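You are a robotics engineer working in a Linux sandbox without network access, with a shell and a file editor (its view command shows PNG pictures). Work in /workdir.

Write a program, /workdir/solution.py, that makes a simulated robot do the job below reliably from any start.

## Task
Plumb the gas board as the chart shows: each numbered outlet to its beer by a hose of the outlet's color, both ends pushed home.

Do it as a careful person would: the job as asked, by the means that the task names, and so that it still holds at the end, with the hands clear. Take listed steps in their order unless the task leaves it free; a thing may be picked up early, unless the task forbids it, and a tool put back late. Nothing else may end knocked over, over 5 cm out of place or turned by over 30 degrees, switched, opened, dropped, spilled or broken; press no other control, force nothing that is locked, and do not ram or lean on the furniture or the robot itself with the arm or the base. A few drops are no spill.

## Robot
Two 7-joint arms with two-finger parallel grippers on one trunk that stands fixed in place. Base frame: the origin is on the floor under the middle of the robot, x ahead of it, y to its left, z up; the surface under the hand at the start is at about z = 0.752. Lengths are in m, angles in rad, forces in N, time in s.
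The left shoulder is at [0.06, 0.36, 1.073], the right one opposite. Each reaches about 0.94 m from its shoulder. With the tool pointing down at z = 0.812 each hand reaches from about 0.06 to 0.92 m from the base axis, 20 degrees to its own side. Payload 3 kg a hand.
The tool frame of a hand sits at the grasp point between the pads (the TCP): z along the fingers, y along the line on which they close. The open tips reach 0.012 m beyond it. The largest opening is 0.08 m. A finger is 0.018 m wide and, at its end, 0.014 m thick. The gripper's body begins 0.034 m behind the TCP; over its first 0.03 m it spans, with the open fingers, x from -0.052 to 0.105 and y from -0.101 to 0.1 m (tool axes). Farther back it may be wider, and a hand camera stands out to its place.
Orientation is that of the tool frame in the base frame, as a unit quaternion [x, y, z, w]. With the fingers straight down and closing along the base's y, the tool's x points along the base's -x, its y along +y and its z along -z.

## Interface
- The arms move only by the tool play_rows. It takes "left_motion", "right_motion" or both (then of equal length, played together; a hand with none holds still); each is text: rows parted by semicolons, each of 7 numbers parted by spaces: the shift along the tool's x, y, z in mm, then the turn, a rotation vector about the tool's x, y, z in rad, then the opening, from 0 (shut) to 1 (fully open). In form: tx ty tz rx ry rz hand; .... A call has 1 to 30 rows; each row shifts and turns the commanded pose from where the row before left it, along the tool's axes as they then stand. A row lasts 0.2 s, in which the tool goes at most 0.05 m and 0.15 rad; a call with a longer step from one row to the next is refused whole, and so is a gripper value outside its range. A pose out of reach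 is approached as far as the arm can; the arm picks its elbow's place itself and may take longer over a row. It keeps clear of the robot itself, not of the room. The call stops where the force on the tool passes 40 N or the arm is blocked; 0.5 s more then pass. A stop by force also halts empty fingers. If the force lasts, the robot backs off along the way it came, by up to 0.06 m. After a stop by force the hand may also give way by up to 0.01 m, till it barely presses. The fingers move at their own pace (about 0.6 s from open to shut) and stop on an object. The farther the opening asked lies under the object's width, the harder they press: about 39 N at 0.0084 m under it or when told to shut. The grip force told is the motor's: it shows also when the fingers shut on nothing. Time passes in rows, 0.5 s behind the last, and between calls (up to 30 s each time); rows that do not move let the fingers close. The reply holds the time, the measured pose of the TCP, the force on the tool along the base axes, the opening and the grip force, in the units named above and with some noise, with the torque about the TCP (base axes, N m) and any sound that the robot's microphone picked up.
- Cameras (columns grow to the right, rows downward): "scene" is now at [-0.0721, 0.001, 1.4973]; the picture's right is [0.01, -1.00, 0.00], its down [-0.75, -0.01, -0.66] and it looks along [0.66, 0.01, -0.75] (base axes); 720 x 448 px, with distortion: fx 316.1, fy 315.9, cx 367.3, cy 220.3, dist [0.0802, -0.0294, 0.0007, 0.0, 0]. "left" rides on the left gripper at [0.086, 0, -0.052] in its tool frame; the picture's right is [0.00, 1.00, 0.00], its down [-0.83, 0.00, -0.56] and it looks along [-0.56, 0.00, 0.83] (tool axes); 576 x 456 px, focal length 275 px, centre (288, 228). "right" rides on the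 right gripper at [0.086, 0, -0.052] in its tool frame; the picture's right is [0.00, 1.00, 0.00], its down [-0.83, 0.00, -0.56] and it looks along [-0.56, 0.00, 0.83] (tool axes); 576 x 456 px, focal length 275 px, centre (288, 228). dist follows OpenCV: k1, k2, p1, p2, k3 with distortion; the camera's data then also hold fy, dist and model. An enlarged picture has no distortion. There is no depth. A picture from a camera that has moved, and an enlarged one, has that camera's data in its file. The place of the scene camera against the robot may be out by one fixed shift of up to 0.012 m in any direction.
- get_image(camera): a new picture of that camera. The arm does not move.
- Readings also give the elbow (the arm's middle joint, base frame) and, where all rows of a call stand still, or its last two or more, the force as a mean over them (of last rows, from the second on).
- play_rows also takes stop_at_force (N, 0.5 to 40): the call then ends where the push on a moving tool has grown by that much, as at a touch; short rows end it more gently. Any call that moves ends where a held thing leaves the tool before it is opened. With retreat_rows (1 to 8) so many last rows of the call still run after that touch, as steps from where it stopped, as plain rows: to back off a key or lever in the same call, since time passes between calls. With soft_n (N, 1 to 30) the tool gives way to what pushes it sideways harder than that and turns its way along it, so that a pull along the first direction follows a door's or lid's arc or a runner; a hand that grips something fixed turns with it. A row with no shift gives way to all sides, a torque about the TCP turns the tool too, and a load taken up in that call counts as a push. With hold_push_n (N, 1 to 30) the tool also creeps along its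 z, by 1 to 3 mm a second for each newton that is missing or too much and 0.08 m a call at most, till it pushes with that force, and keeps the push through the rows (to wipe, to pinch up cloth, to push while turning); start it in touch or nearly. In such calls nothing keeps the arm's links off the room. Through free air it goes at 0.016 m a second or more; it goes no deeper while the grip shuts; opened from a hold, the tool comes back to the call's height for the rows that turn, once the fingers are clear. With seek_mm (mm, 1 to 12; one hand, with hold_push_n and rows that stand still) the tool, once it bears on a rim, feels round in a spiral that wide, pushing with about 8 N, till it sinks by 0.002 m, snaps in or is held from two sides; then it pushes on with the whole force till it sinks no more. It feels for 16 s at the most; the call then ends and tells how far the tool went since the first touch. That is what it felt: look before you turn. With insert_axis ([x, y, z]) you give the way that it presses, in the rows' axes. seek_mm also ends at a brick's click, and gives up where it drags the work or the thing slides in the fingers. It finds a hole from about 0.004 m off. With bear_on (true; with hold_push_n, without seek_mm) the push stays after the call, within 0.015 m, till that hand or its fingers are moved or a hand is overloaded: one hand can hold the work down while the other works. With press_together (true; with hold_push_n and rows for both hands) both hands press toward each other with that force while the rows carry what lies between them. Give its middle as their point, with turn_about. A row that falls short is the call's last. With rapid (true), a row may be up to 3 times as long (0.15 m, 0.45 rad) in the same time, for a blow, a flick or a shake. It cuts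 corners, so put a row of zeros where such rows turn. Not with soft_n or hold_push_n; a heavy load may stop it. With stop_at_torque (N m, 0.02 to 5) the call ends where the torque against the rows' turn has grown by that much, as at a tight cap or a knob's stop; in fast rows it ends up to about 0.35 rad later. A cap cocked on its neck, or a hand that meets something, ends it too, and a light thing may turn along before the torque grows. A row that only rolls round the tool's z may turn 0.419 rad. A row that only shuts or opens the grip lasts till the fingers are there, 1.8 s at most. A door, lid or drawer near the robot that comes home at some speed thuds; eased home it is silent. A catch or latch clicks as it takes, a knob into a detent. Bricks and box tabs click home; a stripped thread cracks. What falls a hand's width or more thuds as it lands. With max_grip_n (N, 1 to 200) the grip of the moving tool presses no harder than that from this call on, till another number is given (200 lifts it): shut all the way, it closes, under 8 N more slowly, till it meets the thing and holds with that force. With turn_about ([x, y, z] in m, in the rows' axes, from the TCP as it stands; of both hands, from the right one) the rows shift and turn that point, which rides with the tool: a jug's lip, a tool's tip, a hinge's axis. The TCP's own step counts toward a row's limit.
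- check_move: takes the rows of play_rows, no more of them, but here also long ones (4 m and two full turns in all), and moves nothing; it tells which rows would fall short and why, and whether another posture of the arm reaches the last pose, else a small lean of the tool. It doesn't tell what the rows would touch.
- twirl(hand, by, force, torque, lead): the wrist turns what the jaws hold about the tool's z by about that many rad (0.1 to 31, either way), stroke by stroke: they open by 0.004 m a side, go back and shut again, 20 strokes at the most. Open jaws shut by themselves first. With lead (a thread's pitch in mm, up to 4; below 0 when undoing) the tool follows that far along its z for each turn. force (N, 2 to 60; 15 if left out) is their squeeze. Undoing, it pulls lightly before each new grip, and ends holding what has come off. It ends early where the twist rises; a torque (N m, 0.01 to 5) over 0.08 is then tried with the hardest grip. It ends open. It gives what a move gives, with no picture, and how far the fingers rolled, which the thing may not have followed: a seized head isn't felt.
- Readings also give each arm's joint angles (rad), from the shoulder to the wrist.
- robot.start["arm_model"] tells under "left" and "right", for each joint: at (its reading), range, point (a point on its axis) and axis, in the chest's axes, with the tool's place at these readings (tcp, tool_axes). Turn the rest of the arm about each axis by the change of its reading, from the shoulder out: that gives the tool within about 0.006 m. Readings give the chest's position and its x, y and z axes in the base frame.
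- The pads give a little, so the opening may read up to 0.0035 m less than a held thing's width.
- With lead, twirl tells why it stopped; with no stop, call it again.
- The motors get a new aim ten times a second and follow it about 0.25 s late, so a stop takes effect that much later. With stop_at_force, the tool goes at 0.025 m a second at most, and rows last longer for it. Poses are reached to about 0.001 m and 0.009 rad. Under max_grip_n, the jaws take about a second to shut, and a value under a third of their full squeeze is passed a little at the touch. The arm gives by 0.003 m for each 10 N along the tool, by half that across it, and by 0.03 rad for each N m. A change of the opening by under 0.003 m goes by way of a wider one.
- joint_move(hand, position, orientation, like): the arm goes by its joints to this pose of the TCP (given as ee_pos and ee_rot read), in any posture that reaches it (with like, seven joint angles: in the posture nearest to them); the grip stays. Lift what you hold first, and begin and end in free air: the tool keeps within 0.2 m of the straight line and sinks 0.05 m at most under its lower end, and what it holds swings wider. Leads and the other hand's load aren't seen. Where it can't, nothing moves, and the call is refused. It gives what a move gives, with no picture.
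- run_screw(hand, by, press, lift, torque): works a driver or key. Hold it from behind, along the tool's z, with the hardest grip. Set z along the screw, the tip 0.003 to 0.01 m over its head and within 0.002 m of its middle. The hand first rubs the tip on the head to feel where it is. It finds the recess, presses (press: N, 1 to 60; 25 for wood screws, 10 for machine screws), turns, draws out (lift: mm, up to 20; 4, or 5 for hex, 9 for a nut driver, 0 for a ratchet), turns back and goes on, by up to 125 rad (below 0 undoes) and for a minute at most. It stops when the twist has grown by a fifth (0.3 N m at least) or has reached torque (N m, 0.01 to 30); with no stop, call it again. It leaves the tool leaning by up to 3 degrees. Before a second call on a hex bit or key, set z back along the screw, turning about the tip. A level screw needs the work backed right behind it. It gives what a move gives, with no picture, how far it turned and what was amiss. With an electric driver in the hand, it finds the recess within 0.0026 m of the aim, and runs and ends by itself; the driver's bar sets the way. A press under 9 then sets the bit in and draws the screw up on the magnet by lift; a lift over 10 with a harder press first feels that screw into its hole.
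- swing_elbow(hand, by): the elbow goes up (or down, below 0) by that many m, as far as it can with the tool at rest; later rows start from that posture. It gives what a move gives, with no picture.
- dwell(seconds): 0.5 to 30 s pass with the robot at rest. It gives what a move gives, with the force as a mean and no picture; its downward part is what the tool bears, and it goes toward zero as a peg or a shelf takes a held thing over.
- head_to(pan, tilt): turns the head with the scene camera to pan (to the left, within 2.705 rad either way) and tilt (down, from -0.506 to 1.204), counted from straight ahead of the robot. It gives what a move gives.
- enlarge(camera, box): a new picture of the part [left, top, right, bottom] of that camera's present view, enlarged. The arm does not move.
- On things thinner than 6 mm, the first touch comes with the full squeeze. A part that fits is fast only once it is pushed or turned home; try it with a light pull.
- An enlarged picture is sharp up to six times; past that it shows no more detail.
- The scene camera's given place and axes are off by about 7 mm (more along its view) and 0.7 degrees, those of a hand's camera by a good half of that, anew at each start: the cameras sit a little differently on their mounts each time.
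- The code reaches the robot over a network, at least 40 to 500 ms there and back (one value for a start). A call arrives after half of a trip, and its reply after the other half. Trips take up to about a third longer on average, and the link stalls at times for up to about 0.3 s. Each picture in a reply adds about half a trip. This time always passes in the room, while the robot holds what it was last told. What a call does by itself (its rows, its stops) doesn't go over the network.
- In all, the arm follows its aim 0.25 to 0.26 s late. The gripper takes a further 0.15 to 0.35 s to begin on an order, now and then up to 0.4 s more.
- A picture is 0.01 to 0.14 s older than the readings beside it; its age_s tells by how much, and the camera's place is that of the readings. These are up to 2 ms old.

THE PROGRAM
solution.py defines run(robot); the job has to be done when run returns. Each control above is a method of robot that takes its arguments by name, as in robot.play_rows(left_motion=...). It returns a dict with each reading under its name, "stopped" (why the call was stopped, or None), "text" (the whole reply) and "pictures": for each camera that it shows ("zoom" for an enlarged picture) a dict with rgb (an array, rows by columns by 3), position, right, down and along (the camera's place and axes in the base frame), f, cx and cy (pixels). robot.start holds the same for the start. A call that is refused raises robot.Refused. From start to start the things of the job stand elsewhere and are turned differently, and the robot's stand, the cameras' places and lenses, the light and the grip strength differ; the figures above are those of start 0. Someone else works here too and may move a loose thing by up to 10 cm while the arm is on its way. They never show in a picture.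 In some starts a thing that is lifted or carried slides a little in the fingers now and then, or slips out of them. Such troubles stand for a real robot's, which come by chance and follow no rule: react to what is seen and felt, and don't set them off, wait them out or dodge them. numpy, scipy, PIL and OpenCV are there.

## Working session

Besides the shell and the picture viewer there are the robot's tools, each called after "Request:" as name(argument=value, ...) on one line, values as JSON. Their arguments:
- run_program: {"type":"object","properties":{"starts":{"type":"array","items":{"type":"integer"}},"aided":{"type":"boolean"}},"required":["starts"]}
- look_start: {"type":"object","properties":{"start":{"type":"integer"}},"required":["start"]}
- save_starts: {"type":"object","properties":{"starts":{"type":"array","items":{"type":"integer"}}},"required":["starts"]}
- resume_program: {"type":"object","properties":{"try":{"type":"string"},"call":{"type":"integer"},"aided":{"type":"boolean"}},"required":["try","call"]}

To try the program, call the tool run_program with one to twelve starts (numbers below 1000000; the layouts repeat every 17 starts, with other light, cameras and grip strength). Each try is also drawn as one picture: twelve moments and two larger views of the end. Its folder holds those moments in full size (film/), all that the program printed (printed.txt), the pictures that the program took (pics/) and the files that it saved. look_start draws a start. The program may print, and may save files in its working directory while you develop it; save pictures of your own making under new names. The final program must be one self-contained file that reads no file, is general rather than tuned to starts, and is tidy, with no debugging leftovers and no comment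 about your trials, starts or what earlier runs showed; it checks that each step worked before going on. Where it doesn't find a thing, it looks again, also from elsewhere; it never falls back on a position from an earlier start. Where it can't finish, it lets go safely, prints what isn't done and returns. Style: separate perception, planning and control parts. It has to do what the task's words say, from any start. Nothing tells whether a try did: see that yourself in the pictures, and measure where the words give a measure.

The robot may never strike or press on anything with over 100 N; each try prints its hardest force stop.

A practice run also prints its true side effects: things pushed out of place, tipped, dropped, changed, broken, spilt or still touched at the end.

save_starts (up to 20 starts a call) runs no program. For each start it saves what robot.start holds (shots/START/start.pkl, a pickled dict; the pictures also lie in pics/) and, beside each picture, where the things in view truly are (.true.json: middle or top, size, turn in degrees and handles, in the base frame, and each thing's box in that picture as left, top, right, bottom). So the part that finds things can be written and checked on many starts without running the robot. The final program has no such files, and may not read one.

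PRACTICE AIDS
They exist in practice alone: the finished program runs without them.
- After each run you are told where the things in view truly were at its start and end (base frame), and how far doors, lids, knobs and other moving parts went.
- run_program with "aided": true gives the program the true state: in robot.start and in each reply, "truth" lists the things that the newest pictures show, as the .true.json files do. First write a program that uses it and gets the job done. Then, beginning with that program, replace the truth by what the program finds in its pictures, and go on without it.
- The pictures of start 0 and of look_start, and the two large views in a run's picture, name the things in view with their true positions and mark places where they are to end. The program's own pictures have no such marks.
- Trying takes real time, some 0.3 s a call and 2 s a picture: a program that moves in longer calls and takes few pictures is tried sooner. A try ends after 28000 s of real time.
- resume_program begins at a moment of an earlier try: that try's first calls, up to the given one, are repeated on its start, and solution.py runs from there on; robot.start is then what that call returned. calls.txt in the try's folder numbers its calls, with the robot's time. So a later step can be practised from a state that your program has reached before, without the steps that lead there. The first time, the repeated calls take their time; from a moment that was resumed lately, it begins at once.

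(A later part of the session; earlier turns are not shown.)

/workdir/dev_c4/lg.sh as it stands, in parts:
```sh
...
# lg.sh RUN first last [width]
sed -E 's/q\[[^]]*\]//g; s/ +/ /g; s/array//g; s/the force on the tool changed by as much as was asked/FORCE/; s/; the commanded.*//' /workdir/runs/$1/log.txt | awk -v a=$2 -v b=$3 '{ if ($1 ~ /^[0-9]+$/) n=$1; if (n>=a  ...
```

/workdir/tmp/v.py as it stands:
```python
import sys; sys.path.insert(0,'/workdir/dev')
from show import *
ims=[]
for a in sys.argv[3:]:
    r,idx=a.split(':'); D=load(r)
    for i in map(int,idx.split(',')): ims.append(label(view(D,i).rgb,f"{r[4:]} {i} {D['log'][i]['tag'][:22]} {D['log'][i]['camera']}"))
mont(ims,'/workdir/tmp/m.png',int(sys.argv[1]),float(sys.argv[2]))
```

```bash
cd /workdir; grep -E "##|seek_plugs|refit_spot|held_plug|picture|standing" runs/012_start37/log.txt | awk '/picture/{p=p" "$4; next}{print p": "$0; p=""}' | sed -E 's/array//g; s/ +/ /g' | cut -c1-260 | head -75
```

```text
 0 1 2 3 4 5 6 7 8 9 10 11 12 13 14 15 16 17: refit_spot 0.3s (True, (([-0.001 , 0.0015, 0.001 ]), ([-0.125 , 0.9916, 0.0322]), 'err [-73.9 64.3 0.5] tilt 92/90'))
 18: held_plug 0.6s (([-0.3, 0. , 7.5]), 10.2, 'was', ([ 0.3, -0. , 7.8]), 'err [-74.4 61.2 333.2] tilt 92/90')
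 19 20: seek_plugs 1.7s ('blue', [(0.94, ([ 0.62 , -0.015, 1.005]), ([-0.56, 0.1 , -0.82]))])
 21 22: held_plug 0.6s (([ 1.7, -0. , 0. ]), 1.7, 'was', ([2., 0., 0.]), 'err [ -4.5 -190.8 254.5] tilt 34/90')
 23: held_plug 0.6s (([ 1.3, -0. , -0. ]), -0.4, 'was', ([ 1.7, -0. , 0. ]), 'err [ -14.1 -148.2 136.7] tilt 67/90')
 24: held_plug 0.5s (([-0.1, -0. , 7.8]), 9.7, 'was', ([-0.3, 0. , 7.5]), 'err [-74. 175. 58.5] tilt 90/90')
: ## FORCED DROP left
: ## Setback: forced
: ## The hose slipped out of the left hand.
 25: standing_out 0.0s 2.0
 26 27: seek_plugs 1.9s ('red', [])
: seek_plugs 3.0s ('blue', [(0.93, ([ 0.605, -0.125, 0.761]), ([-0.82, -0.57, 0.06]))])
 28 29: refit_spot 0.5s (True, (([-0.0001, 0.0007, -0.0006]), ([-0.8137, -0.5812, 0.0027]), 'err [-28.3 269.9 11.9] tilt 90/90'))
 30: held_plug 0.6s (([0.8, 0. , 7.5]), 12.9, 'was', ([0.8, 0. , 8. ]), 'err [ 28. -161.4 59.6] tilt 88/90')
 31: standing_out 0.0s 1.0
: standing_out 0.0s 2.0
 32 33 34 35: refit_spot 0.2s (True, (([ 0.0022, 0.0013, -0.0022]), ([-0.0436, -0.9989, -0.0182]), 'err [ 0.4 1.1 -2.8] tilt 89/90'))
 36: held_plug 0.4s (([ 0.9, -0. , 7.9]), 10.5, 'was', ([ 0.7, -0. , 7.1]), 'err [-0.1 0.2 -1.5] tilt 92/92')
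 37 38: ## FORCED DROP left
: ## Setback: no plug is seen to hang still from the hose
: ## The hose slipped out of the left hand.
 39: standing_out 0.0s 1.0
: standing_out 0.0s 2.0
 40 41 42 43: refit_spot 0.3s (True, (([ 0.0015, 0.0007, -0.0013]), ([ 0.0288, -0.9996, 0.0045]), 'err [ 0.3 0.8 -1.9] tilt 90/90'))
 44: held_plug 0.5s (([ 0.7, -0. , 7.8]), 12.5, 'was', ([ 0.6, -0. , 7.7]), 'err [-0.4 0.5 -1. ] tilt 89/90')
 45 46: seek_plugs 2.7s ('blue', [(0.8, ([0.618, 0.007, 0.996]), ([-0.45, -0.14, -0.88]))])
 47 48: held_plug 0.5s (([ 2.1, -0. , 0.1]), -1.2, 'was', ([2., 0., 0.]), 'err [0.9 0.2 1.1] tilt 29/28')
 49: held_plug 0.6s (([ 2.5, -0. , 0.2]), 0.1, 'was', ([ 2.1, -0. , 0.1]), 'err [-0.3 1.7 0.3] tilt 63/64')
 50: held_plug 1.0s (([ 0.9, -0. , 7.8]), 9.3, 'was', ([ 0.7, -0. , 7.8]), 'err [ 0.1 -0.8 -0.8] tilt 93/93')
 51: held_plug 0.7s (([ 2.9, -0. , 0.6]), -0.2, 'was', ([ 2.5, -0. , 0.2]), 'err [ 0.1 1.3 -1.4] tilt 90/90')
 52: standing_out 0.0s 1.0
: standing_out 0.0s 2.0
: standing_out 0.0s 0.5
: standing_out 0.0s 2.0
 53 54 55 56: refit_spot 0.4s (True, (([0.0004, 0.0008, 0.0005]), ([-0.005 , 0.9999, 0.011 ]), 'err [ 0.4 -0. -0. ] tilt 91/90'))
 57: held_plug 0.5s (([-1.4, 0. , 7.4]), 10.7, 'was', ([-0.9, 0. , 7.9]), 'err [ 0.2 -0.2 -0.2] tilt 91/91')
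 58 59: seek_plugs 1.3s ('red', [(0.88, ([ 0.617, -0.004, 0.996]), ([-0.46, 0.13, -0.88]))])
 60 61: held_plug 0.5s (([ 2.5, -0. , 0.9]), -0.5, 'was', ([2., 0., 0.]), 'err [-0.2 1. -1.4] tilt 29/30')
 62: held_plug 0.6s (([ 2.4, -0. , 1.4]), -1.9, 'was', ([ 2.5, -0. , 0.9]), 'err [-0.5 1.4 -0.7] tilt 66/64')
 63: held_plug 0.6s (([-1.7, -0. , 7.9]), 10.3, 'was', ([-1.4, 0. , 7.4]), 'err [ 0.5 0.4 -1.6] tilt 90/91')
: ## FORCED DROP left
: ## Setback: forced
: ## The hose slipped out of the left hand.
 64: standing_out 0.0s 2.0
: standing_out 0.0s 1.0
: standing_out 0.0s 2.0
: standing_out 0.0s 0.5
: standing_out 0.0s 2.0
 65 66: seek_plugs 2.8s ('red', [(0.87, ([ 0.563, -0.114, 0.759]), ([-0.82, -0.56, 0.09])), (0.73, ([0.576, 0.067, 0.808]), ([-0.95, 0.32, 0.04]))])
: seek_plugs 2.2s ('blue', [])
: ## Setback: no hose that is needed lies where it can be taken
 67: standing_out 0.0s 2.0
: standing_out 0.0s 1.0
: standing_out 0.0s 2.0
: standing_out 0.0s 0.5
: standing_out 0.0s 2.0
 68 69: seek_plugs 2.3s ('red', [(0.89, ([ 0.563, -0.114, 0.76 ]), ([-0.82, -0.56, 0.07]))])
: seek_plugs 1.4s ('blue', [])
: ## Setback: no hose that is needed lies where it can be taken
 70: standing_out 0.0s 2.5
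: standing_out 0.0s 1.0
: standing_out 0.0s 2.0
: standing_out 0.0s 0.5
: standing_out 0.0s 2.0
 71 72: seek_plugs 1.7s ('red', [(0.83, ([0.576, 0.068, 0.806]), ([-0.95, 0.3 , 0.02])), (0.82, ([ 0.563, -0.114, 0.76 ]), ([-0.82, -0.57, 0.09]))])
: seek_plugs 1.7s ('blue', [])
: ## Setback: no hose that is needed lies where it can be taken
 73: standing_out 0.0s 2.0
: standing_out 0.0s 1.0
: standing_out 0.0s 2.0
: standing_out 0.0s 0.5
: standing_out 0.0s 2.0
 74 75: seek_plugs 12.1s ('red', [(0.86, ([ 0.563, -0.114, 0.76 ]), ([-0.82, -0.56, 0.08])), (0.71, ([0.576, 0.067, 0.807]), ([-0.95, 0.29, 0.12]))])
: seek_plugs 3.1s ('blue', [])
: ## Setback: no hose that is needed lies where it can be taken
```

```bash
cd /workdir; grep -E "##|seek_plugs|refit_spot|held_plug|picture" runs/012_start35/log.txt | awk '/picture/{p=p" "$4; next}{print p": "$0; p=""}' | sed -E 's/array//g; s/ +/ /g' | cut -c1-230 | head -150
```

```text
 0 1 2 3 4 5 6 7 8 9 10 11 12 13 14 15 16 17: refit_spot 0.4s (True, (([ 0.0009, -0.0022, -0.0007]), ([-0.2595, 0.9655, 0.0193]), 'err [-111.3 -14.1 -0.9] tilt 91/90'))
 18: held_plug 0.6s (([ 0.7, -0. , 6.7]), 10.5, 'was', ([ 0.8, -0. , 6.9]), 'err [-114.1 -11.2 335.9] tilt 91/90')
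 19 20: seek_plugs 1.6s ('blue', [(0.92, ([ 0.618, -0.004, 0.997]), ([-0.48, 0.16, -0.86]))])
 21 22: held_plug 0.5s (([ 1.8, 0. , -0.4]), 2.3, 'was', ([2., 0., 0.]), 'err [ -10.7 -183. 248.2] tilt 29/90')
 23: held_plug 0.5s (([2.5, 0. , 0.4]), 2.0, 'was', ([ 1.8, 0. , -0.4]), 'err [ 48.5 -204. 137.6] tilt 65/90')
 24: held_plug 0.6s (([1. , 0. , 7.5]), 11.6, 'was', ([ 0.7, -0. , 6.7]), 'err [-57.5 155.3 58.3] tilt 89/90')
: ## FORCED DROP left
: ## Setback: forced
: ## The hose slipped out of the left hand.
 25 26 27: seek_plugs 2.0s ('red', [])
: seek_plugs 2.2s ('blue', [(0.88, ([ 0.551, -0.177, 0.761]), ([-0.84, -0.55, -0.01]))])
 28 29: refit_spot 0.4s (True, (([0.0007, 0.0003, 0. ]), ([-0.8316, -0.5552, -0.0133]), 'err [-25.4 251.4 13.3] tilt 89/90'))
 30: held_plug 0.7s (([1.4, 0. , 8.4]), 14.7, 'was', ([ 1. , -0. , 8.1]), 'err [ 92.3 -176.9 57.3] tilt 87/90')
 31 32 33 34 35: refit_spot 0.3s (True, (([-0.001 , -0.0005, -0.0001]), ([ 0.4384, -0.8987, 0.0081]), 'err [-0.3 0.1 -0.3] tilt 90/90'))
 36: held_plug 0.6s (([ 0.6, -0. , 7.2]), 11.7, 'was', ([0.7, 0. , 7.3]), 'err [-0.7 0.9 -0.6] tilt 90/92')
 37 38: ## FORCED DROP left
: ## Setback: no plug is seen to hang still from the hose
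: ## The hose slipped out of the left hand.
 39 40 41 42 43: refit_spot 0.4s (True, (([-0.0009, 0.0001, 0. ]), ([-0.0795, -0.9967, 0.0176]), 'err [-0.1 0.3 -0.2] tilt 91/90'))
 44: held_plug 0.3s (([ 0.6, -0. , 8.1]), 11.5, 'was', ([ 0.5, -0. , 8.2]), 'err [-0. 0.6 -0.6] tilt 90/91')
 45 46: seek_plugs 1.6s ('blue', [(0.75, ([0.615, 0.005, 0.997]), ([-0.47, -0.14, -0.87]))])
 47 48: held_plug 0.6s (([ 2. , 0. , -0.1]), 1.3, 'was', ([2., 0., 0.]), 'err [ 0.3 -0.6 0.8] tilt 29/29')
 49: held_plug 0.8s (([2. , 0. , 0.4]), 1.3, 'was', ([ 2. , 0. , -0.1]), 'err [-0.6 0.8 0.7] tilt 65/64')
 50: held_plug 0.9s (([0.9, 0. , 8.4]), 10.3, 'was', ([ 0.6, -0. , 8.1]), 'err [ 0.5 -0.3 -0.2] tilt 91/91')
 51: held_plug 0.7s (([2.7, 0. , 0.9]), 2.3, 'was', ([2. , 0. , 0.4]), 'err [-0.4 0.7 -0. ] tilt 89/89')
 52 53 54 55 56: refit_spot 0.4s (True, (([ 0.0006, -0.001 , -0.0002]), ([-0.0212, 0.9998, 0.0067]), 'err [-0.7 -1.1 -0.4] tilt 90/90'))
 57: held_plug 0.6s (([ 0.4, -0. , 6.6]), 11.1, 'was', ([0.5, 0. , 6.9]), 'err [ 0.4 -1. 0.3] tilt 91/91')
 58 59: seek_plugs 1.2s ('red', [(0.9, ([ 0.62 , -0.004, 0.998]), ([-0.46, 0.15, -0.87]))])
 60 61: held_plug 0.5s (([2.3, 0. , 0.6]), 2.1, 'was', ([2., 0., 0.]), 'err [-0.3 0.6 -0.2] tilt 28/29')
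 62: held_plug 0.5s (([3.1, 0. , 1.6]), 0.9, 'was', ([2.3, 0. , 0.6]), 'err [ 0.1 0.6 -0.3] tilt 66/66')
 63: held_plug 0.5s (([0.1, 0. , 6.9]), 12.3, 'was', ([ 0.4, -0. , 6.6]), 'err [-0.2 0.8 0. ] tilt 89/90')
: ## FORCED DROP left
: ## Setback: forced
: ## The hose slipped out of the left hand.
 64 65 66: seek_plugs 2.0s ('red', [(0.87, ([ 0.509, -0.14 , 0.761]), ([-0.9 , -0.43, 0.08]))])
: seek_plugs 2.5s ('blue', [])
 67 68: refit_spot 0.2s (True, (([ 0.0006, -0.0001, -0.0003]), ([-0.8972, -0.4416, -0.0015]), 'err [ 1. 0.4 -0.2] tilt 90/90'))
 69: held_plug 0.3s (([0.2, 0. , 8.6]), 6.5, 'was', ([0.1, 0. , 8.5]), 'err [ 0.1 -0.1 -0.3] tilt 94/94')
 70: held_plug 0.6s (([0.4, 0. , 8.6]), 6.8, 'was', ([0.2, 0. , 8.6]), 'err [-0.4 0.5 -0.4] tilt 87/87')
 71: held_plug 0.9s (([0.8, 0. , 8.5]), 7.2, 'was', ([0.4, 0. , 8.6]), 'err [0.4 0.9 0. ] tilt 88/88')
: ## Setback: the plug didn't latch
 72: held_plug 1.0s (([0.6, 0. , 8.4]), 6.4, 'was', ([0.8, 0. , 8.5]), 'err [-0.2 0.8 -0.2] tilt 91/89')
 73: held_plug 1.9s (([0.7, 0. , 8.7]), 7.6, 'was', ([0.6, 0. , 8.4]), 'err [ 0.2 0.3 -0.6] tilt 86/86')
 74: held_plug 1.4s (([0.2, 0. , 8.5]), 8.2, 'was', ([0.7, 0. , 8.7]), 'err [-0.3 0.7 0.2] tilt 88/87')
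: ## Setback: the plug didn't latch
 75: held_plug 0.3s (([-0.1, -0. , 8.4]), 8.1, 'was', ([0.2, 0. , 8.5]), 'err [-0.3 0.3 0.6] tilt 90/89')
 76: held_plug 0.9s (([-0.2, 0. , 8.5]), 9.5, 'was', ([-0.1, -0. , 8.4]), 'err [-0.1 0.9 0.8] tilt 87/86')
 77: held_plug 1.1s (([-0.5, 0. , 8. ]), 8.5, 'was', ([-0.2, 0. , 8.5]), 'err [-0. 0.7 -0.1] tilt 88/86')
: ## Setback: the plug didn't latch
 78: held_plug 0.8s (([-0.4, 0. , 8.3]), 8.7, 'was', ([-0.5, 0. , 8. ]), 'err [-0.7 0.5 0.8] tilt 90/89')
 79: held_plug 0.8s (([-0.6, 0. , 8.2]), 8.3, 'was', ([-0.4, 0. , 8.3]), 'err [0.3 0.5 0.2] tilt 88/86')
 80: held_plug 1.4s (([-0.8, 0. , 8.3]), 9.3, 'was', ([-0.6, 0. , 8.2]), 'err [0.3 0.8 0.7] tilt 86/85')
: ## Setback: the plug didn't latch
: ## Setback: a move of the left hand was cut short
 81: ## Setback: the plug didn't latch
 82 83 84: seek_plugs 17.9s ('red', [(0.86, ([ 0.729, -0.12 , 0.763]), ([0.95, 0.11, 0.29]))])
: seek_plugs 32.4s ('blue', [(0.89, ([ 0.501, -0.2 , 0.763]), ([-0.77, -0.63, -0.11]))])
 85 86: refit_spot 0.5s (True, (([ 0.0005, 0.0001, -0.0018]), ([0.9739, 0.1173, 0.1942]), 'err [ 0.2 -0.1 -1. ] tilt 101/103'))
 87: held_plug 1.3s (([0.3, 0. , 7.3]), 9.2, 'was', ([ 0.4, -0. , 7.4]), 'err [ 0.2 -0.2 -0.4] tilt 92/93')
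 88 89 90: seek_plugs 3.4s ('red', [])
: seek_plugs 4.9s ('blue', [(0.83, ([ 0.55 , -0.21 , 0.762]), ([-0.58, -0.81, -0.1 ]))])
 91 92: refit_spot 0.6s (True, (([-0.0003, -0.0002, 0.0007]), ([-0.5733, -0.8066, -0.144 ]), 'err [0.1 0.9 1. ] tilt 82/80'))
 93: held_plug 1.2s (([1.4, 0. , 8.5]), 13.2, 'was', ([1.1, 0. , 8.1]), 'err [-0.6 -0.1 -0.4] tilt 88/89')
 94 95 96 97 98: refit_spot 0.4s (True, (([ 0.0009, -0.0018, -0.0013]), ([ 0.0766, 0.9971, -0.004 ]), 'err [-0.6 -2. -1.5] tilt 90/90'))
 99: held_plug 1.0s (([1.3, 0. , 8. ]), 11.4, 'was', ([ 1. , -0. , 7.7]), 'err [ 0. -1.3 -0.4] tilt 90/91')
 100 101: seek_plugs 12.3s ('red', [(0.9, ([ 0.616, -0.008, 0.998]), ([-0.47, 0.16, -0.87]))])
 102 103: held_plug 1.7s (([2.5, 0. , 0.6]), 3.1, 'was', ([2., 0., 0.]), 'err [ 1.5 -2. 2.5] tilt 29/30')
 104: held_plug 1.7s (([3. , 0. , 0.6]), 1.7, 'was', ([2.5, 0. , 0.6]), 'err [ 0.6 -2.2 -0.7] tilt 66/67')
: ## FORCED DROP right
: ## Setback: forced
: ## The hose slipped out of the right hand.
 105: held_plug 0.9s (([ 3. , 0. , -0.7]), 1.9, 'was', ([3. , 0. , 0.6]), 'err [ 0.4 -1.9 -0.5] tilt 66/67')
 106 107: seek_plugs 5.7s ('red', [(0.78, ([0.625, 0.017, 0.991]), ([-0.32, -0.28, -0.91]))])
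 108 109: held_plug 1.6s (([ 1.7, 0. , -0.6]), 1.7, 'was', ([2., 0., 0.]), 'err [0.8 0.6 2.1] tilt 23/24')
 110: held_plug 1.0s (([ 2.1, 0. , -0.3]), 2.5, 'was', ([ 1.7, 0. , -0.6]), 'err [0.1 2.4 0.1] tilt 64/66')
 111: held_plug 0.6s (([3.9, 0. , 0.1]), 0.7, 'was', ([ 3. , 0. , -0.7]), 'err [-0. -0.8 -0.6] tilt 91/92')
 112: held_plug 0.9s (([2.6, 0. , 0. ]), 2.1, 'was', ([ 2.1, 0. , -0.3]), 'err [ 0.5 1.2 -1.2] tilt 90/92')
 113 114 115 116 117: refit_spot 0.7s (True, (([0.0001, 0.0007, 0.0001]), ([-0.629 , -0.7768, 0.0309]), 'err [ 0.7 0.7 -0. ] tilt 92/90'))
 118: held_plug 1.2s (([ 0.1, -0. , 6.5]), 10.6, 'was', ([0.2, 0. , 6.5]), 'err [ 0.8 0.5 -0.9] tilt 91/92')
 119 120: seek_plugs 2.1s ('red', [(0.75, ([0.618, 0.01 , 0.999]), ([-0.48, -0.16, -0.86]))])
 121 122: held_plug 0.7s (([2.4, 0. , 0.9]), 1.8, 'was', ([2., 0., 0.]), 'err [ 0.2 -0.4 0.6] tilt 31/31')
 123: held_plug 1.2s (([2.4, 0. , 0.8]), 1.3, 'was', ([2.4, 0. , 0.9]), 'err [-0.3 0. 0.1] tilt 65/65')
 124: held_plug 1.1s (([0.6, 0. , 7. ]), 9.1, 'was', ([ 0.1, -0. , 6.5]), 'err [ 0.3 -0.8 -0.5] tilt 92/92')
: ## FORCED DROP right
: ## Setback: forced
: ## The hose slipped out of the right hand.
 125 126 127: seek_plugs 6.7s ('red', [(0.86, ([ 0.53 , -0.049, 0.763]), ([-0.57, 0.78, -0.28]))])
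: seek_plugs 6.7s ('blue', [(0.61, ([ 0.535, -0.044, 0.767]), ([-0.8 , 0.51, -0.31]))])
 128 129: refit_spot 0.5s (True, None)
: ## Setback: the hose isn't where it was seen
 130 131 132: seek_plugs 6.6s ('red', [(0.89, ([ 0.53 , -0.049, 0.762]), ([-0.58, 0.77, -0.28]))])
: seek_plugs 5.5s ('blue', [(0.62, ([ 0.534, -0.043, 0.767]), ([-0.86, 0.49, -0.13]))])
 133 134: refit_spot 0.4s (True, None)
: ## Setback: the hose isn't where it was seen
 135 136 137: seek_plugs 5.0s ('red', [(0.78, ([ 0.53 , -0.049, 0.763]), ([-0.57, 0.77, -0.28]))])
: seek_plugs 3.4s ('blue', [])
 138 139: refit_spot 0.2s (True, None)
: ## Setback: the hose isn't where it was seen
 140 141 142: seek_plugs 14.5s ('red', [(0.85, ([ 0.53 , -0.049, 0.763]), ([-0.57, 0.78, -0.26]))])
: seek_plugs 4.6s ('blue', [(0.58, ([ 0.535, -0.043, 0.765]), ([-0.82, 0.53, -0.24]))])
 143 144: refit_spot 0.7s (True, (([ 0.0005, -0.0015, -0.0001]), ([-0.5407, 0.7913, -0.2853]), 'err [ 1.2 -1. -0.3] tilt 73/74'))
: ## Setback: the fingers met something on their way down
 145 146 147: seek_plugs 5.5s ('red', [(0.84, ([ 0.53 , -0.049, 0.762]), ([-0.59, 0.78, -0.21]))])
: seek_plugs 3.4s ('blue', [(0.64, ([ 0.535, -0.044, 0.764]), ([-0.82, 0.52, -0.25]))])
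 148 149: refit_spot 0.5s (True, None)
: ## Setback: the hose isn't where it was seen
 150 151 152: seek_plugs 5.0s ('red', [(0.78, ([ 0.53 , -0.049, 0.763]), ([-0.57, 0.78, -0.26]))])
: seek_plugs 3.8s ('blue', [(0.61, ([ 0.534, -0.046, 0.764]), ([-0.76, 0.62, -0.2 ]))])
 153 154: refit_spot 0.3s (True, None)
: ## Setback: the hose isn't where it was seen
 155 156 157: seek_plugs 7.2s ('red', [(0.84, ([ 0.53 , -0.049, 0.762]), ([-0.57, 0.78, -0.26]))])
: seek_plugs 4.2s ('blue', [(0.62, ([ 0.534, -0.044, 0.762]), ([-0.78, 0.59, -0.18]))])
 158 159: refit_spot 0.5s (True, None)
: ## Setback: the hose isn't where it was seen
 160 161 162: seek_plugs 6.3s ('red', [(0.85, ([ 0.53 , -0.048, 0.759]), ([-0.6 , 0.78, -0.16]))])
: seek_plugs 3.5s ('blue', [(0.63, ([ 0.534, -0.043, 0.763]), ([-0.83, 0.54, -0.15]))])
: ## Setback: no hose that is needed lies where it can be taken
 163 164 165: seek_plugs 6.9s ('red', [(0.76, ([ 0.53 , -0.049, 0.764]), ([-0.58, 0.77, -0.25]))])
: seek_plugs 3.9s ('blue', [])
 166 167: refit_spot 0.3s (True, None)
: ## Setback: the hose isn't where it was seen
 168 169 170: seek_plugs 6.9s ('red', [(0.87, ([ 0.53 , -0.049, 0.762]), ([-0.57, 0.79, -0.24]))])
: seek_plugs 3.8s ('blue', [(0.63, ([ 0.534, -0.045, 0.763]), ([-0.78, 0.59, -0.21]))])
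 171 172: refit_spot 0.5s (True, None)
: ## Setback: the hose isn't where it was seen
 173 174 175: seek_plugs 6.0s ('red', [(0.86, ([ 0.53 , -0.048, 0.759]), ([-0.59, 0.79, -0.17]))])
: seek_plugs 3.3s ('blue', [(0.61, ([ 0.535, -0.043, 0.762]), ([-0.82, 0.55, -0.17]))])
: ## Setback: no hose that is needed lies where it can be taken
 176 177 178: seek_plugs 5.1s ('red', [(0.81, ([ 0.53 , -0.049, 0.764]), ([-0.57, 0.77, -0.27]))])
: seek_plugs 4.2s ('blue', [])
 179 180: refit_spot 0.4s (True, None)
: ## Setback: the hose isn't where it was seen
 181 182 183: seek_plugs 5.2s ('red', [(0.85, ([ 0.53 , -0.049, 0.762]), ([-0.57, 0.79, -0.22]))])
: seek_plugs 3.9s ('blue', [(0.62, ([ 0.534, -0.045, 0.763]), ([-0.77, 0.6 , -0.2 ]))])
 184 185: refit_spot 0.4s (True, None)
: ## Setback: the hose isn't where it was seen
 186 187 188: seek_plugs 5.4s ('red', [(0.84, ([ 0.53 , -0.048, 0.76 ]), ([-0.58, 0.78, -0.22]))])
: seek_plugs 3.6s ('blue', [(0.63, ([ 0.535, -0.044, 0.765]), ([-0.79, 0.54, -0.3 ]))])
: ## Setback: no hose that is needed lies where it can be taken
 189 190 191: seek_plugs 7.6s ('red', [(0.78, ([ 0.53 , -0.049, 0.763]), ([-0.57, 0.78, -0.26]))])
: seek_plugs 7.0s ('blue', [(0.6, ([ 0.534, -0.046, 0.764]), ([-0.76, 0.62, -0.21]))])
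 192 193: refit_spot 0.7s (True, None)
: ## Setback: the hose isn't where it was seen
 194 195 196: seek_plugs 8.1s ('red', [(0.86, ([ 0.53 , -0.049, 0.763]), ([-0.57, 0.78, -0.25]))])
: seek_plugs 5.2s ('blue', [(0.62, ([ 0.535, -0.044, 0.764]), ([-0.79, 0.58, -0.22]))])
 197 198: refit_spot 0.7s (True, None)
: ## Setback: the hose isn't where it was seen
 199 200 201: seek_plugs 6.4s ('red', [(0.84, ([ 0.53 , -0.049, 0.761]), ([-0.59, 0.79, -0.18]))])
: seek_plugs 3.2s ('blue', [(0.62, ([ 0.534, -0.043, 0.764]), ([-0.85, 0.52, -0.13]))])
 202 203: refit_spot 0.3s (True, None)
```

```bash
cd /workdir; n=$(grep -n "picture 69 " runs/012_start35/log.txt | cut -d: -f1); sed -n "$((n-6)),$((n+62))p" runs/012_start35/log.txt | sed -E 's/q\[[^]]*\]//g; s/ +/ /g; s/array//g; s/the force on the tool changed by as much as was asked/FORCE/; s/; the commanded.*//; s/plug_in_second.plug_in.//' | cut -c1-200
```

```text
 278 [483.2] make_lines/fetch_hose | l [ 0.511 -0.14 0.772] F[ 0.3 -0.9 -0.3] op 30.1 79.7 
 279 [485.0] make_lines/fetch_hose | l [ 0.511 -0.14 0.768] F[-0.3 1. -0.2] op 30.1 79.7 
 280 [486.3] make_lines/fetch_hose/set_grip/hold_still | l [ 0.511 -0.14 0.769] F[-0.2 -0.1 1.1] op 15.6 79.7 
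 281 [490.9] make_lines/fetch_hose/move | l [ 0.717 -0.074 0.839] F[-6.5 0.7 -1.1] op 14.7 79.7 
 282 [491.9] make_lines/feel_holds/hold_still | l [ 0.717 -0.074 0.839] F[-6.6 -0.7 -1.5] op 14.7 79.7 
 283 [493.9] make_lines/plug_in_second/move | l [ 0.719 -0.048 0.816] F[-7. -2.2 -1.5] op 14.7 79.7 
 284 make_lines/measure_hold/look picture 69 left
 held_plug 0.3s (([0.2, 0. , 8.6]), 6.5, 'was', ([0.1, 0. , 8.5]), 'err [ 0.1 -0.1 -0.3] tilt 94/94')
 285 [496.0] make_lines/move | l [ 0.719 -0.046 0.792] F[-5.8 -1.9 0.3] op 14.7 79.7 
 286 [496.9] make_lines/settle/move | l [ 0.718 -0.04 0.79 ] F[-7.4 -3.5 1.3] op 14.7 79.7 
 287 [497.7] make_lines/settle/step | l [ 0.72 -0.04 0.791] F[-7.4 -3.2 0.5] op 14.7 79.7 
 288 [501.4] make_lines/push_home/step | l [ 0.718 -0.024 0.79 ] F[-3.5 -0.3 0.9] op 14.8 79.7 STOP stopped in row 15 (left hand): FORCE
 289 [513.3] make_lines/push_home/hold_still | l [ 0.716 -0.023 0.792] F[ 0.3 -9.7 -0.2] op 14.8 79.7 STOP stopped in row 2 (left hand): it sank and bears again, or is held from two sides
 290 [514.3] make_lines/push_home/relax/hold_still | l [ 0.716 -0.023 0.792] F[-1.2 -2.4 -0.7] op 14.8 79.7 
 291 [517.0] make_lines/push_home/step | l [ 0.716 -0.023 0.792] F[-0.8 -1.5 -0.6] op 14.8 79.7 STOP stopped in row 10 (left hand): FORCE
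 292 [518.0] make_lines/push_home/relax/hold_still | l [ 0.716 -0.023 0.792] F[ 0.6 -3. -1.6] op 14.8 79.7 
 293 [518.8] make_lines/push_home/relax/step | l [ 0.716 -0.023 0.792] F[-0.3 -1.3 -0.2] op 14.8 79.7 
 294 [519.9] make_lines/push_home/relax/hold_still | l [ 0.716 -0.023 0.792] F[-0.5 -0.9 -0.3] op 14.8 79.7 
 295 [523.0] make_lines/push_home/step | l [ 0.716 -0.022 0.792] F[ 3.6 -1.9 -0.9] op 14.8 79.7 STOP stopped in row 13 (left hand): FORCE
 296 [524.1] make_lines/push_home/relax/hold_still | l [ 0.716 -0.023 0.792] F[ 3.8 -3. 0.2] op 14.8 79.7 
 297 [524.9] make_lines/push_home/relax/step | l [ 0.716 -0.023 0.792] F[-0.2 -0.3 3.1] op 14.8 79.7 
 298 [525.9] make_lines/push_home/relax/hold_still | l [ 0.716 -0.023 0.792] F[ 0.7 -0.3 2.3] op 14.8 79.7 
 299 [529.8] make_lines/push_home/step | l [ 0.716 -0.043 0.79 ] F[-1.7 -0.5 1.2] op 14.7 79.7 
 300 [530.8] make_lines/push_home/relax/hold_still | l [ 0.716 -0.043 0.79 ] F[-2.3 -0.6 0.1] op 14.7 79.7 
 301 make_lines/measure_hold/look picture 70 left
 held_plug 0.6s (([0.4, 0. , 8.6]), 6.8, 'was', ([0.2, 0. , 8.6]), 'err [-0.4 0.5 -0.4] tilt 87/87')
 302 [532.5] make_lines/move | l [ 0.719 -0.046 0.786] F[-5.1 -1.4 0.9] op 14.7 79.7 
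 303 [533.5] make_lines/settle/move | l [ 0.719 -0.04 0.786] F[-6. -1.7 0.2] op 14.7 79.7 
 304 [537.3] make_lines/push_home/step | l [ 0.718 -0.023 0.79 ] F[-1.2 -1.8 -0.4] op 14.8 79.7 STOP stopped in row 16 (left hand): FORCE
 305 [544.6] make_lines/push_home/hold_still | l [ 0.717 -0.023 0.791] F[ 2. -9.1 -1.2] op 15.1 79.7 STOP stopped in row 2 (left hand): it sank and bears again, or is held from two sides
 306 [545.6] make_lines/push_home/relax/hold_still | l [ 0.717 -0.023 0.791] F[ 0.6 -3. -0.5] op 15.1 79.7 
 307 [546.4] make_lines/push_home/relax/step | l [ 0.717 -0.023 0.791] F[-1.2 -0.8 -0.8] op 15.1 79.7 
 308 [547.5] make_lines/push_home/relax/hold_still | l [ 0.717 -0.023 0.791] F[ 0. -0.6 -0.3] op 15.1 79.7 
 309 [550.2] make_lines/push_home/step | l [ 0.717 -0.023 0.791] F[ 2.3 -2.1 0.2] op 15.1 79.7 STOP stopped in row 10 (left hand): FORCE
 310 [551.2] make_lines/push_home/relax/hold_still | l [ 0.717 -0.023 0.791] F[ 1.8 -1.7 -0.3] op 15.1 79.7 
 311 [554.4] make_lines/push_home/step | l [ 0.717 -0.023 0.792] F[ 4.7 -3.5 -4.1] op 15.2 79.7 STOP stopped in row 13 (left hand): FORCE
 312 [555.4] make_lines/push_home/relax/hold_still | l [ 0.717 -0.023 0.791] F[ 5.9 -4.1 -3.5] op 15.2 79.7 
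 313 [556.3] make_lines/push_home/relax/step | l [ 0.717 -0.023 0.791] F[-2.3 2.1 0.9] op 15.1 79.7 
 314 [557.3] make_lines/push_home/relax/hold_still | l [ 0.717 -0.023 0.791] F[-2.2 1.8 0.6] op 15.1 79.7 
 315 [561.4] make_lines/push_home/step | l [ 0.716 -0.044 0.791] F[-2.3 0.1 0.5] op 14.8 79.7 
 316 [562.4] make_lines/push_home/relax/hold_still | l [ 0.716 -0.044 0.792] F[-2.2 -0.6 0. ] op 14.8 79.7 
 317 make_lines/measure_hold/look picture 71 left
 held_plug 0.9s (([0.8, 0. , 8.5]), 7.2, 'was', ([0.4, 0. , 8.6]), 'err [0.4 0.9 0. ] tilt 88/88')
 318 [564.1] make_lines/move | l [ 0.718 -0.045 0.794] F[-3.3 -1.3 -0.7] op 14.8 79.7 
 319 [565.0] make_lines/settle/move | l [ 0.719 -0.04 0.794] F[-4.8 -2.1 0. ] op 14.8 79.7 
 320 [565.9] make_lines/settle/step | l [ 0.718 -0.041 0.796] F[-4.1 -1.8 -0.3] op 14.8 79.7 
 321 [566.7] make_lines/settle/step | l [ 0.719 -0.04 0.794] F[-3.9 -2. -0.4] op 14.8 79.7 
 322 [569.7] make_lines/push_home/step | l [ 0.717 -0.034 0.796] F[-4.6 -1.8 0.9] op 14.8 79.7 STOP stopped in row 11 (left hand): FORCE
 323 [575.4] make_lines/push_home/hold_still | l [ 0.716 -0.024 0.792] F[-2.8 -9.1 -1.7] op 14.8 79.7 STOP stopped in row 2 (left hand): it sank and bears again, or is held from two sides
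 324 [576.4] make_lines/push_home/relax/hold_still | l [ 0.716 -0.024 0.792] F[-0.1 -3.1 -0.8] op 14.8 79.7 
 325 [577.3] make_lines/push_home/relax/step | l [ 0.716 -0.024 0.792] F[-0.3 -1.5 0.3] op 14.8 79.7 
 326 [578.3] make_lines/push_home/relax/hold_still | l [ 0.716 -0.024 0.792] F[-0.1 -0.9 0. ] op 14.8 79.7 
 327 [581.1] make_lines/push_home/step | l [ 0.716 -0.024 0.792] F[ 1. -1.6 0. ] op 14.8 79.7 STOP stopped in row 10 (left hand): FORCE
 328 [582.1] make_lines/push_home/relax/hold_still | l [ 0.716 -0.024 0.792] F[ 1.1 -1.6 -0.1] op 14.8 79.7 
 329 [585.2] make_lines/push_home/step | l [ 0.716 -0.023 0.792] F[ 1.5 -1.9 0.3] op 14.9 79.7 STOP stopped in row 12 (left hand): FORCE
 330 [586.3] make_lines/push_home/relax/hold_still | l [ 0.716 -0.023 0.792] F[ 2.1 -2.9 -0.9] op 14.9 79.7 
 331 [587.1] make_lines/push_home/relax/step | l [ 0.716 -0.023 0.792] F[ 0.4 -0.3 -0.5] op 14.9 79.7 
 332 [588.1] make_lines/push_home/relax/hold_still | l [ 0.716 -0.023 0.792] F[ 0.7 -0.5 0. ] op 14.9 79.7 
 333 [592.0] make_lines/push_home/step | l [ 0.717 -0.044 0.792] F[-1.7 -0.4 0.8] op 14.8 79.7 
 334 [593.0] make_lines/push_home/relax/hold_still | l [ 0.717 -0.044 0.792] F[-2. -0.6 0.1] op 14.8 79.7 
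## Setback: the plug didn't latch
 335 [594.0] make_lines/feel_holds/hold_still | l [ 0.717 -0.044 0.792] F[-1.9 -0.3 -0.1] op 14.8 79.7 
 336 [596.5] make_lines/plug_in_second/move | l [ 0.719 -0.048 0.815] F[-4.9 -2.1 -1.3] op 14.8 79.7 
 337 make_lines/measure_hold/look picture 72 left
 held_plug 1.0s (([0.6, 0. , 8.4]), 6.4, 'was', ([0.8, 0. , 8.5]), 'err [-0.2 0.8 -0.2] tilt 91/89')
 338 [599.0] make_lines/move | l [ 0.718 -0.044 0.79 ] F[-3.5 -0.2 -0.1] op 14.8 79.7 
 339 [599.9] make_lines/settle/move | l [ 0.719 -0.04 0.791] F[-4.7 -1.8 -0.3] op 14.8 79.7 
 340 [603.7] make_lines/push_home/step | l [ 0.718 -0.023 0.792] F[-1.2 -0.9 -0.7] op 14.8 79.7 STOP stopped in row 16 (left hand): FORCE
 341 [611.6] make_lines/push_home/hold_still | l [ 0.717 -0.022 0.792] F[ 0.9 -9.2 -1.1] op 14.9 79.7 STOP stopped in row 2 (left hand): it sank and bears again, or is held from two sides
```

```bash
cd /workdir; python3 tmp/v.py 3 0.75 012_start35:64,65,66,69,71,81,82,88,125
```

```text
(no output)
```

View /workdir/tmp/m.png

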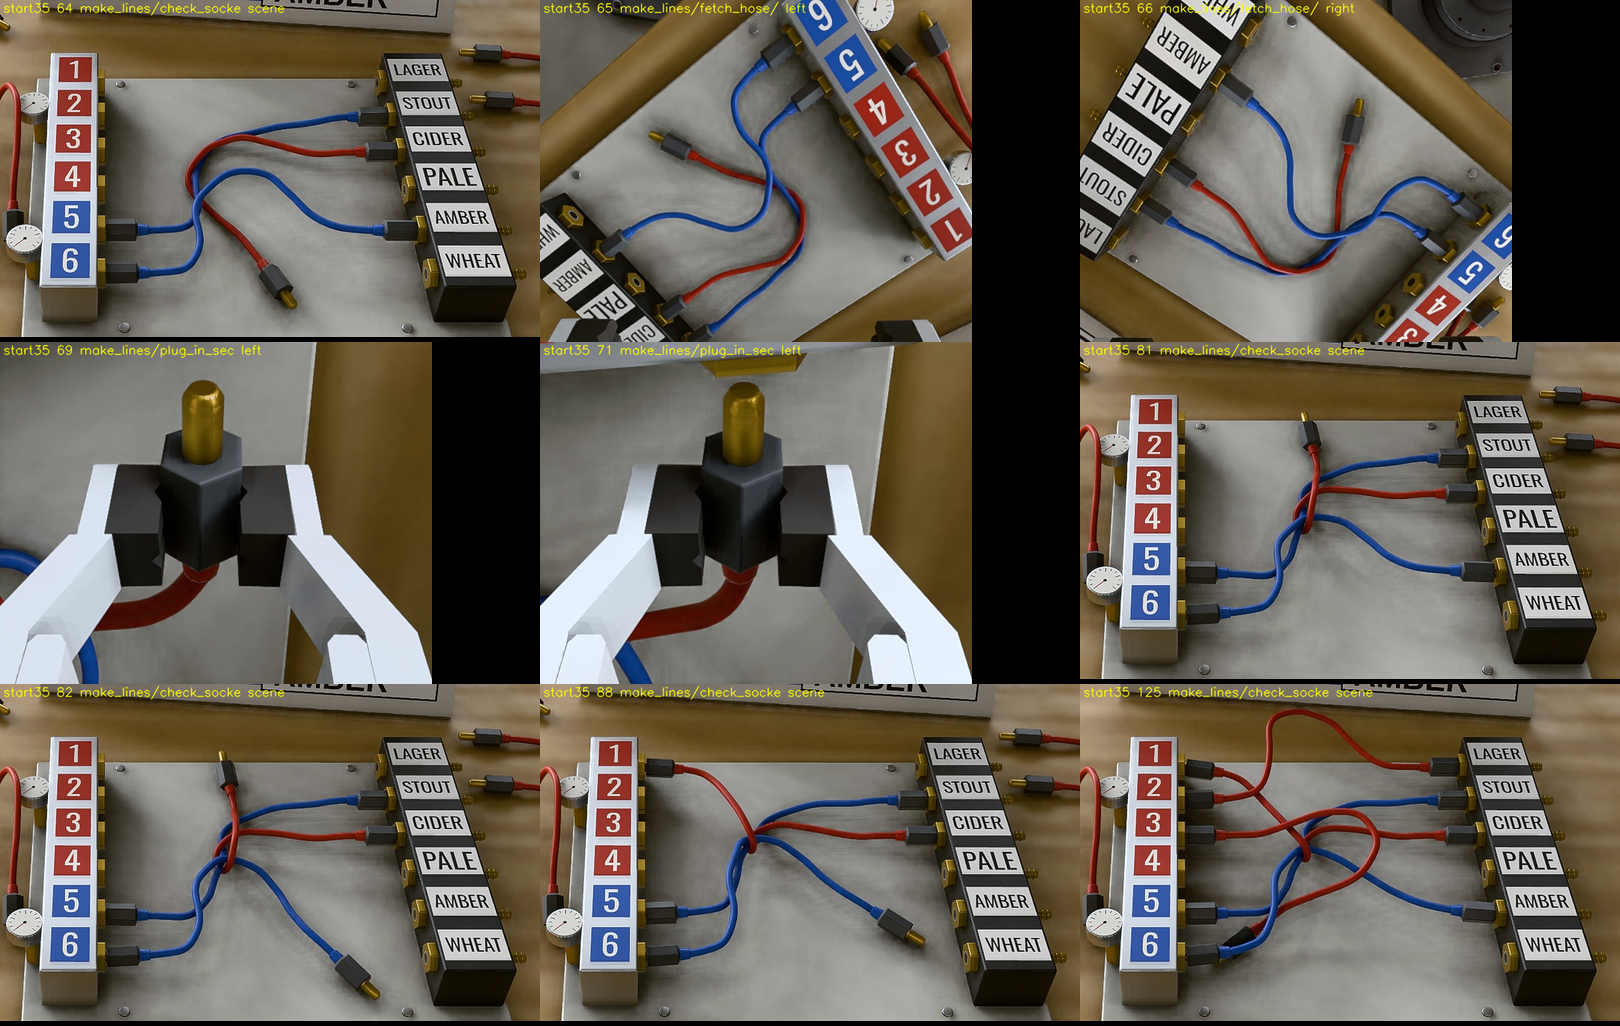

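```bash
cd /workdir; n=$(grep -n "a move of the left hand was cut short" runs/012_start35/log.txt | head -1| cut -d: -f1); sed -n "$((n-9)),$((n+40))p" runs/012_start35/log.txt | sed -E 's/q\[[^]]*\]//g; s/ +/ /g; s/array//g; s/the force on the tool changed by as much as was asked/FORCE/; s/; the commanded.*//; s/make_lines.//' | cut -c1-200;  python3 tmp/v.py 2 0.9 012_start35:40,125 012_start37:40,64
```

```text
 511 [934.5] plug_in_second/plug_in/push_home/relax/hold_still | l [ 0.716 -0.023 0.793] F[-2.4 -0.9 -0. ] op 14.7 79.7 
 512 [938.4] plug_in_second/plug_in/push_home/step | l [ 0.716 -0.043 0.792] F[-1.1 0.1 0.1] op 14.7 79.7 
 513 [939.4] plug_in_second/plug_in/push_home/relax/hold_still | l [ 0.716 -0.043 0.792] F[-1.3 -0.3 -0.2] op 14.7 79.7 
## Setback: the plug didn't latch
 514 [940.3] feel_holds/hold_still | l [ 0.716 -0.043 0.793] F[-1.8 -0.3 -0. ] op 14.7 79.7 
 515 [942.2] lay_down | l [ 0.719 -0.084 0.824] F[-3. 0.4 -1.1] op 14.7 79.7 
 516 [944.2] lay_down | l [ 0.72 -0.084 0.795] F[-2.4 0.3 0.4] op 14.7 79.7 
 517 [945.5] lay_down/let_go/set_grip/hold_still | l [ 0.721 -0.084 0.794] F[-0.8 0.3 0. ] op 28.1 79.7 
 518 [947.1] lay_down/let_go/move | l [ 0.706 -0.056 0.9 ] F[0.8 2. 2.4] op 26.8 79.7 STOP stopped in row 6 (left hand): the held thing left the tool
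## Setback: a move of the left hand was cut short
 519 [948.8] check_sockets/park/park/rise | l [ 0.68 -0.059 1.028] F[-0.1 -0.1 -0.5] op 26.8 79.7 
 520 [952.1] check_sockets/park/park/swing | l [0.36 0.55 1.05] F[ 0. -0.3 -0.2] op 26.8 79.7 
 521 check_sockets/look_at_board/look_closely/look picture 81 scene
 standing_out 0.0s 3.0
 standing_out 0.0s 0.5
 standing_out 0.0s 2.5
 standing_out 0.0s 1.5
 standing_out 0.0s 5.0
 522 [956.5] check_sockets/push_again/set_out/move | r [ 0.545 -0.234 0.982] F[-1.2 0.8 -0.3] op 26.8 27.2 
 523 [958.4] check_sockets/push_again/move | r [ 0.542 -0.232 0.823] F[-0.4 -0.5 -0.5] op 26.8 27.2 
 524 [959.2] check_sockets/push_again/settle/move | r [ 0.544 -0.233 0.806] F[-0.1 0.1 0.1] op 26.8 27.2 
 525 [960.1] check_sockets/push_again/settle/step | r [ 0.545 -0.234 0.807] F[-1.3 0.1 -0.3] op 26.8 27.2 
 526 [960.9] check_sockets/push_again/settle/step | r [ 0.544 -0.234 0.807] F[ 0.2 -0.6 -0.3] op 26.8 27.2 
 527 [963.8] check_sockets/push_again/move | r [ 0.543 -0.233 0.782] F[-0.8 -0.4 -0.5] op 26.8 27.2 
 528 [965.0] check_sockets/push_again/set_grip/hold_still | r [ 0.543 -0.233 0.782] F[0.5 0.1 0.2] op 26.8 15.9 
 529 [967.2] check_sockets/push_again/push_home/step | r [ 0.544 -0.235 0.782] F[ 2.3 -0.1 -0.9] op 26.8 15.6 STOP stopped in row 8 (right hand): FORCE
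 530 [973.4] check_sockets/push_again/push_home/hold_still | r [ 0.544 -0.236 0.782] F[-0.1 8.3 0.6] op 26.8 15.0 STOP stopped in row 2 (right hand): it sank and bears again, or is held from two sides
 531 [974.5] check_sockets/push_again/push_home/relax/hold_still | r [ 0.544 -0.236 0.782] F[-0.7 -1.1 1.3] op 26.8 15.0 
 532 [977.1] check_sockets/push_again/push_home/step | r [ 0.544 -0.236 0.782] F[0.3 2.6 0.4] op 26.8 15.0 STOP stopped in row 10 (right hand): FORCE
 533 [978.1] check_sockets/push_again/push_home/relax/hold_still | r [ 0.544 -0.236 0.782] F[ 0.2 2.5 -0.1] op 26.8 15.0 
 534 [981.4] check_sockets/push_again/push_home/step | r [ 0.544 -0.236 0.782] F[0.3 1.8 1.7] op 26.8 14.9 STOP stopped in row 12 (right hand): FORCE
 535 [982.5] check_sockets/push_again/push_home/relax/hold_still | r [ 0.544 -0.236 0.782] F[0.5 1.7 2.2] op 26.8 14.9 
 536 [986.7] check_sockets/push_again/push_home/step | r [ 0.545 -0.214 0.782] F[ 0.5 -0.5 -0.4] op 26.8 14.9 pop
 537 [987.8] check_sockets/push_again/push_home/relax/hold_still | r [ 0.545 -0.214 0.782] F[-0.1 -0.3 -0. ] op 26.8 14.9 
## Setback: the plug didn't latch
 538 [988.6] feel_holds/hold_still | r [ 0.545 -0.214 0.782] F[-0.2 -0.1 0.3] op 26.8 14.9 
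 539 [990.1] lay_down | r [ 0.543 -0.176 0.823] F[ 0.5 0.9 -0.6] op 26.8 14.9 
 540 [991.9] lay_down | r [ 0.544 -0.176 0.793] F[-0.2 -0.6 -0.2] op 26.8 14.9 
 541 [993.2] lay_down/let_go/set_grip/hold_still | r [ 0.544 -0.176 0.793] F[-0.3 -0.2 -0. ] op 26.8 26.9 
 542 [995.6] lay_down/let_go/move | r [ 0.495 -0.256 1.049] F[-0.3 0.1 0. ] op 26.8 26.9 
 543 [997.7] lay_down/let_go/park/swing | r [ 0.36 -0.55 1.05] F[-0.4 -0.1 0.2] op 26.8 26.9 
 544 check_sockets/look_at_board/look_closely/look picture 82 scene
 standing_out 0.0s 3.0
 standing_out 0.0s 0.5
 standing_out 0.0s 2.5
 standing_out 0.0s 2.0
 545 [1002.5] fetch_hose/find_grasp/search_board/look_down/look_from/move | l [ 0.59 -0.097 1.022] F[ 0.8 -0.2 -0.8] op 79.6 26.9 
 546 fetch_hose/find_grasp/search_board/look_down/look_from/look picture 83 left
 547 [1006.3] fetch_hose/find_grasp/search_board/look_down/park/swing | l [0.36 0.55 1.05] F[ 0.1 0.6 -0.7] op 79.6 26.9 
 548 [1009.8] fetch_hose/find_grasp/search_board/look_down/look_from/move | r [ 0.589 -0.163 1.019] F[ 0.6 -0.1 -0.2] op 79.6 79.7 
```

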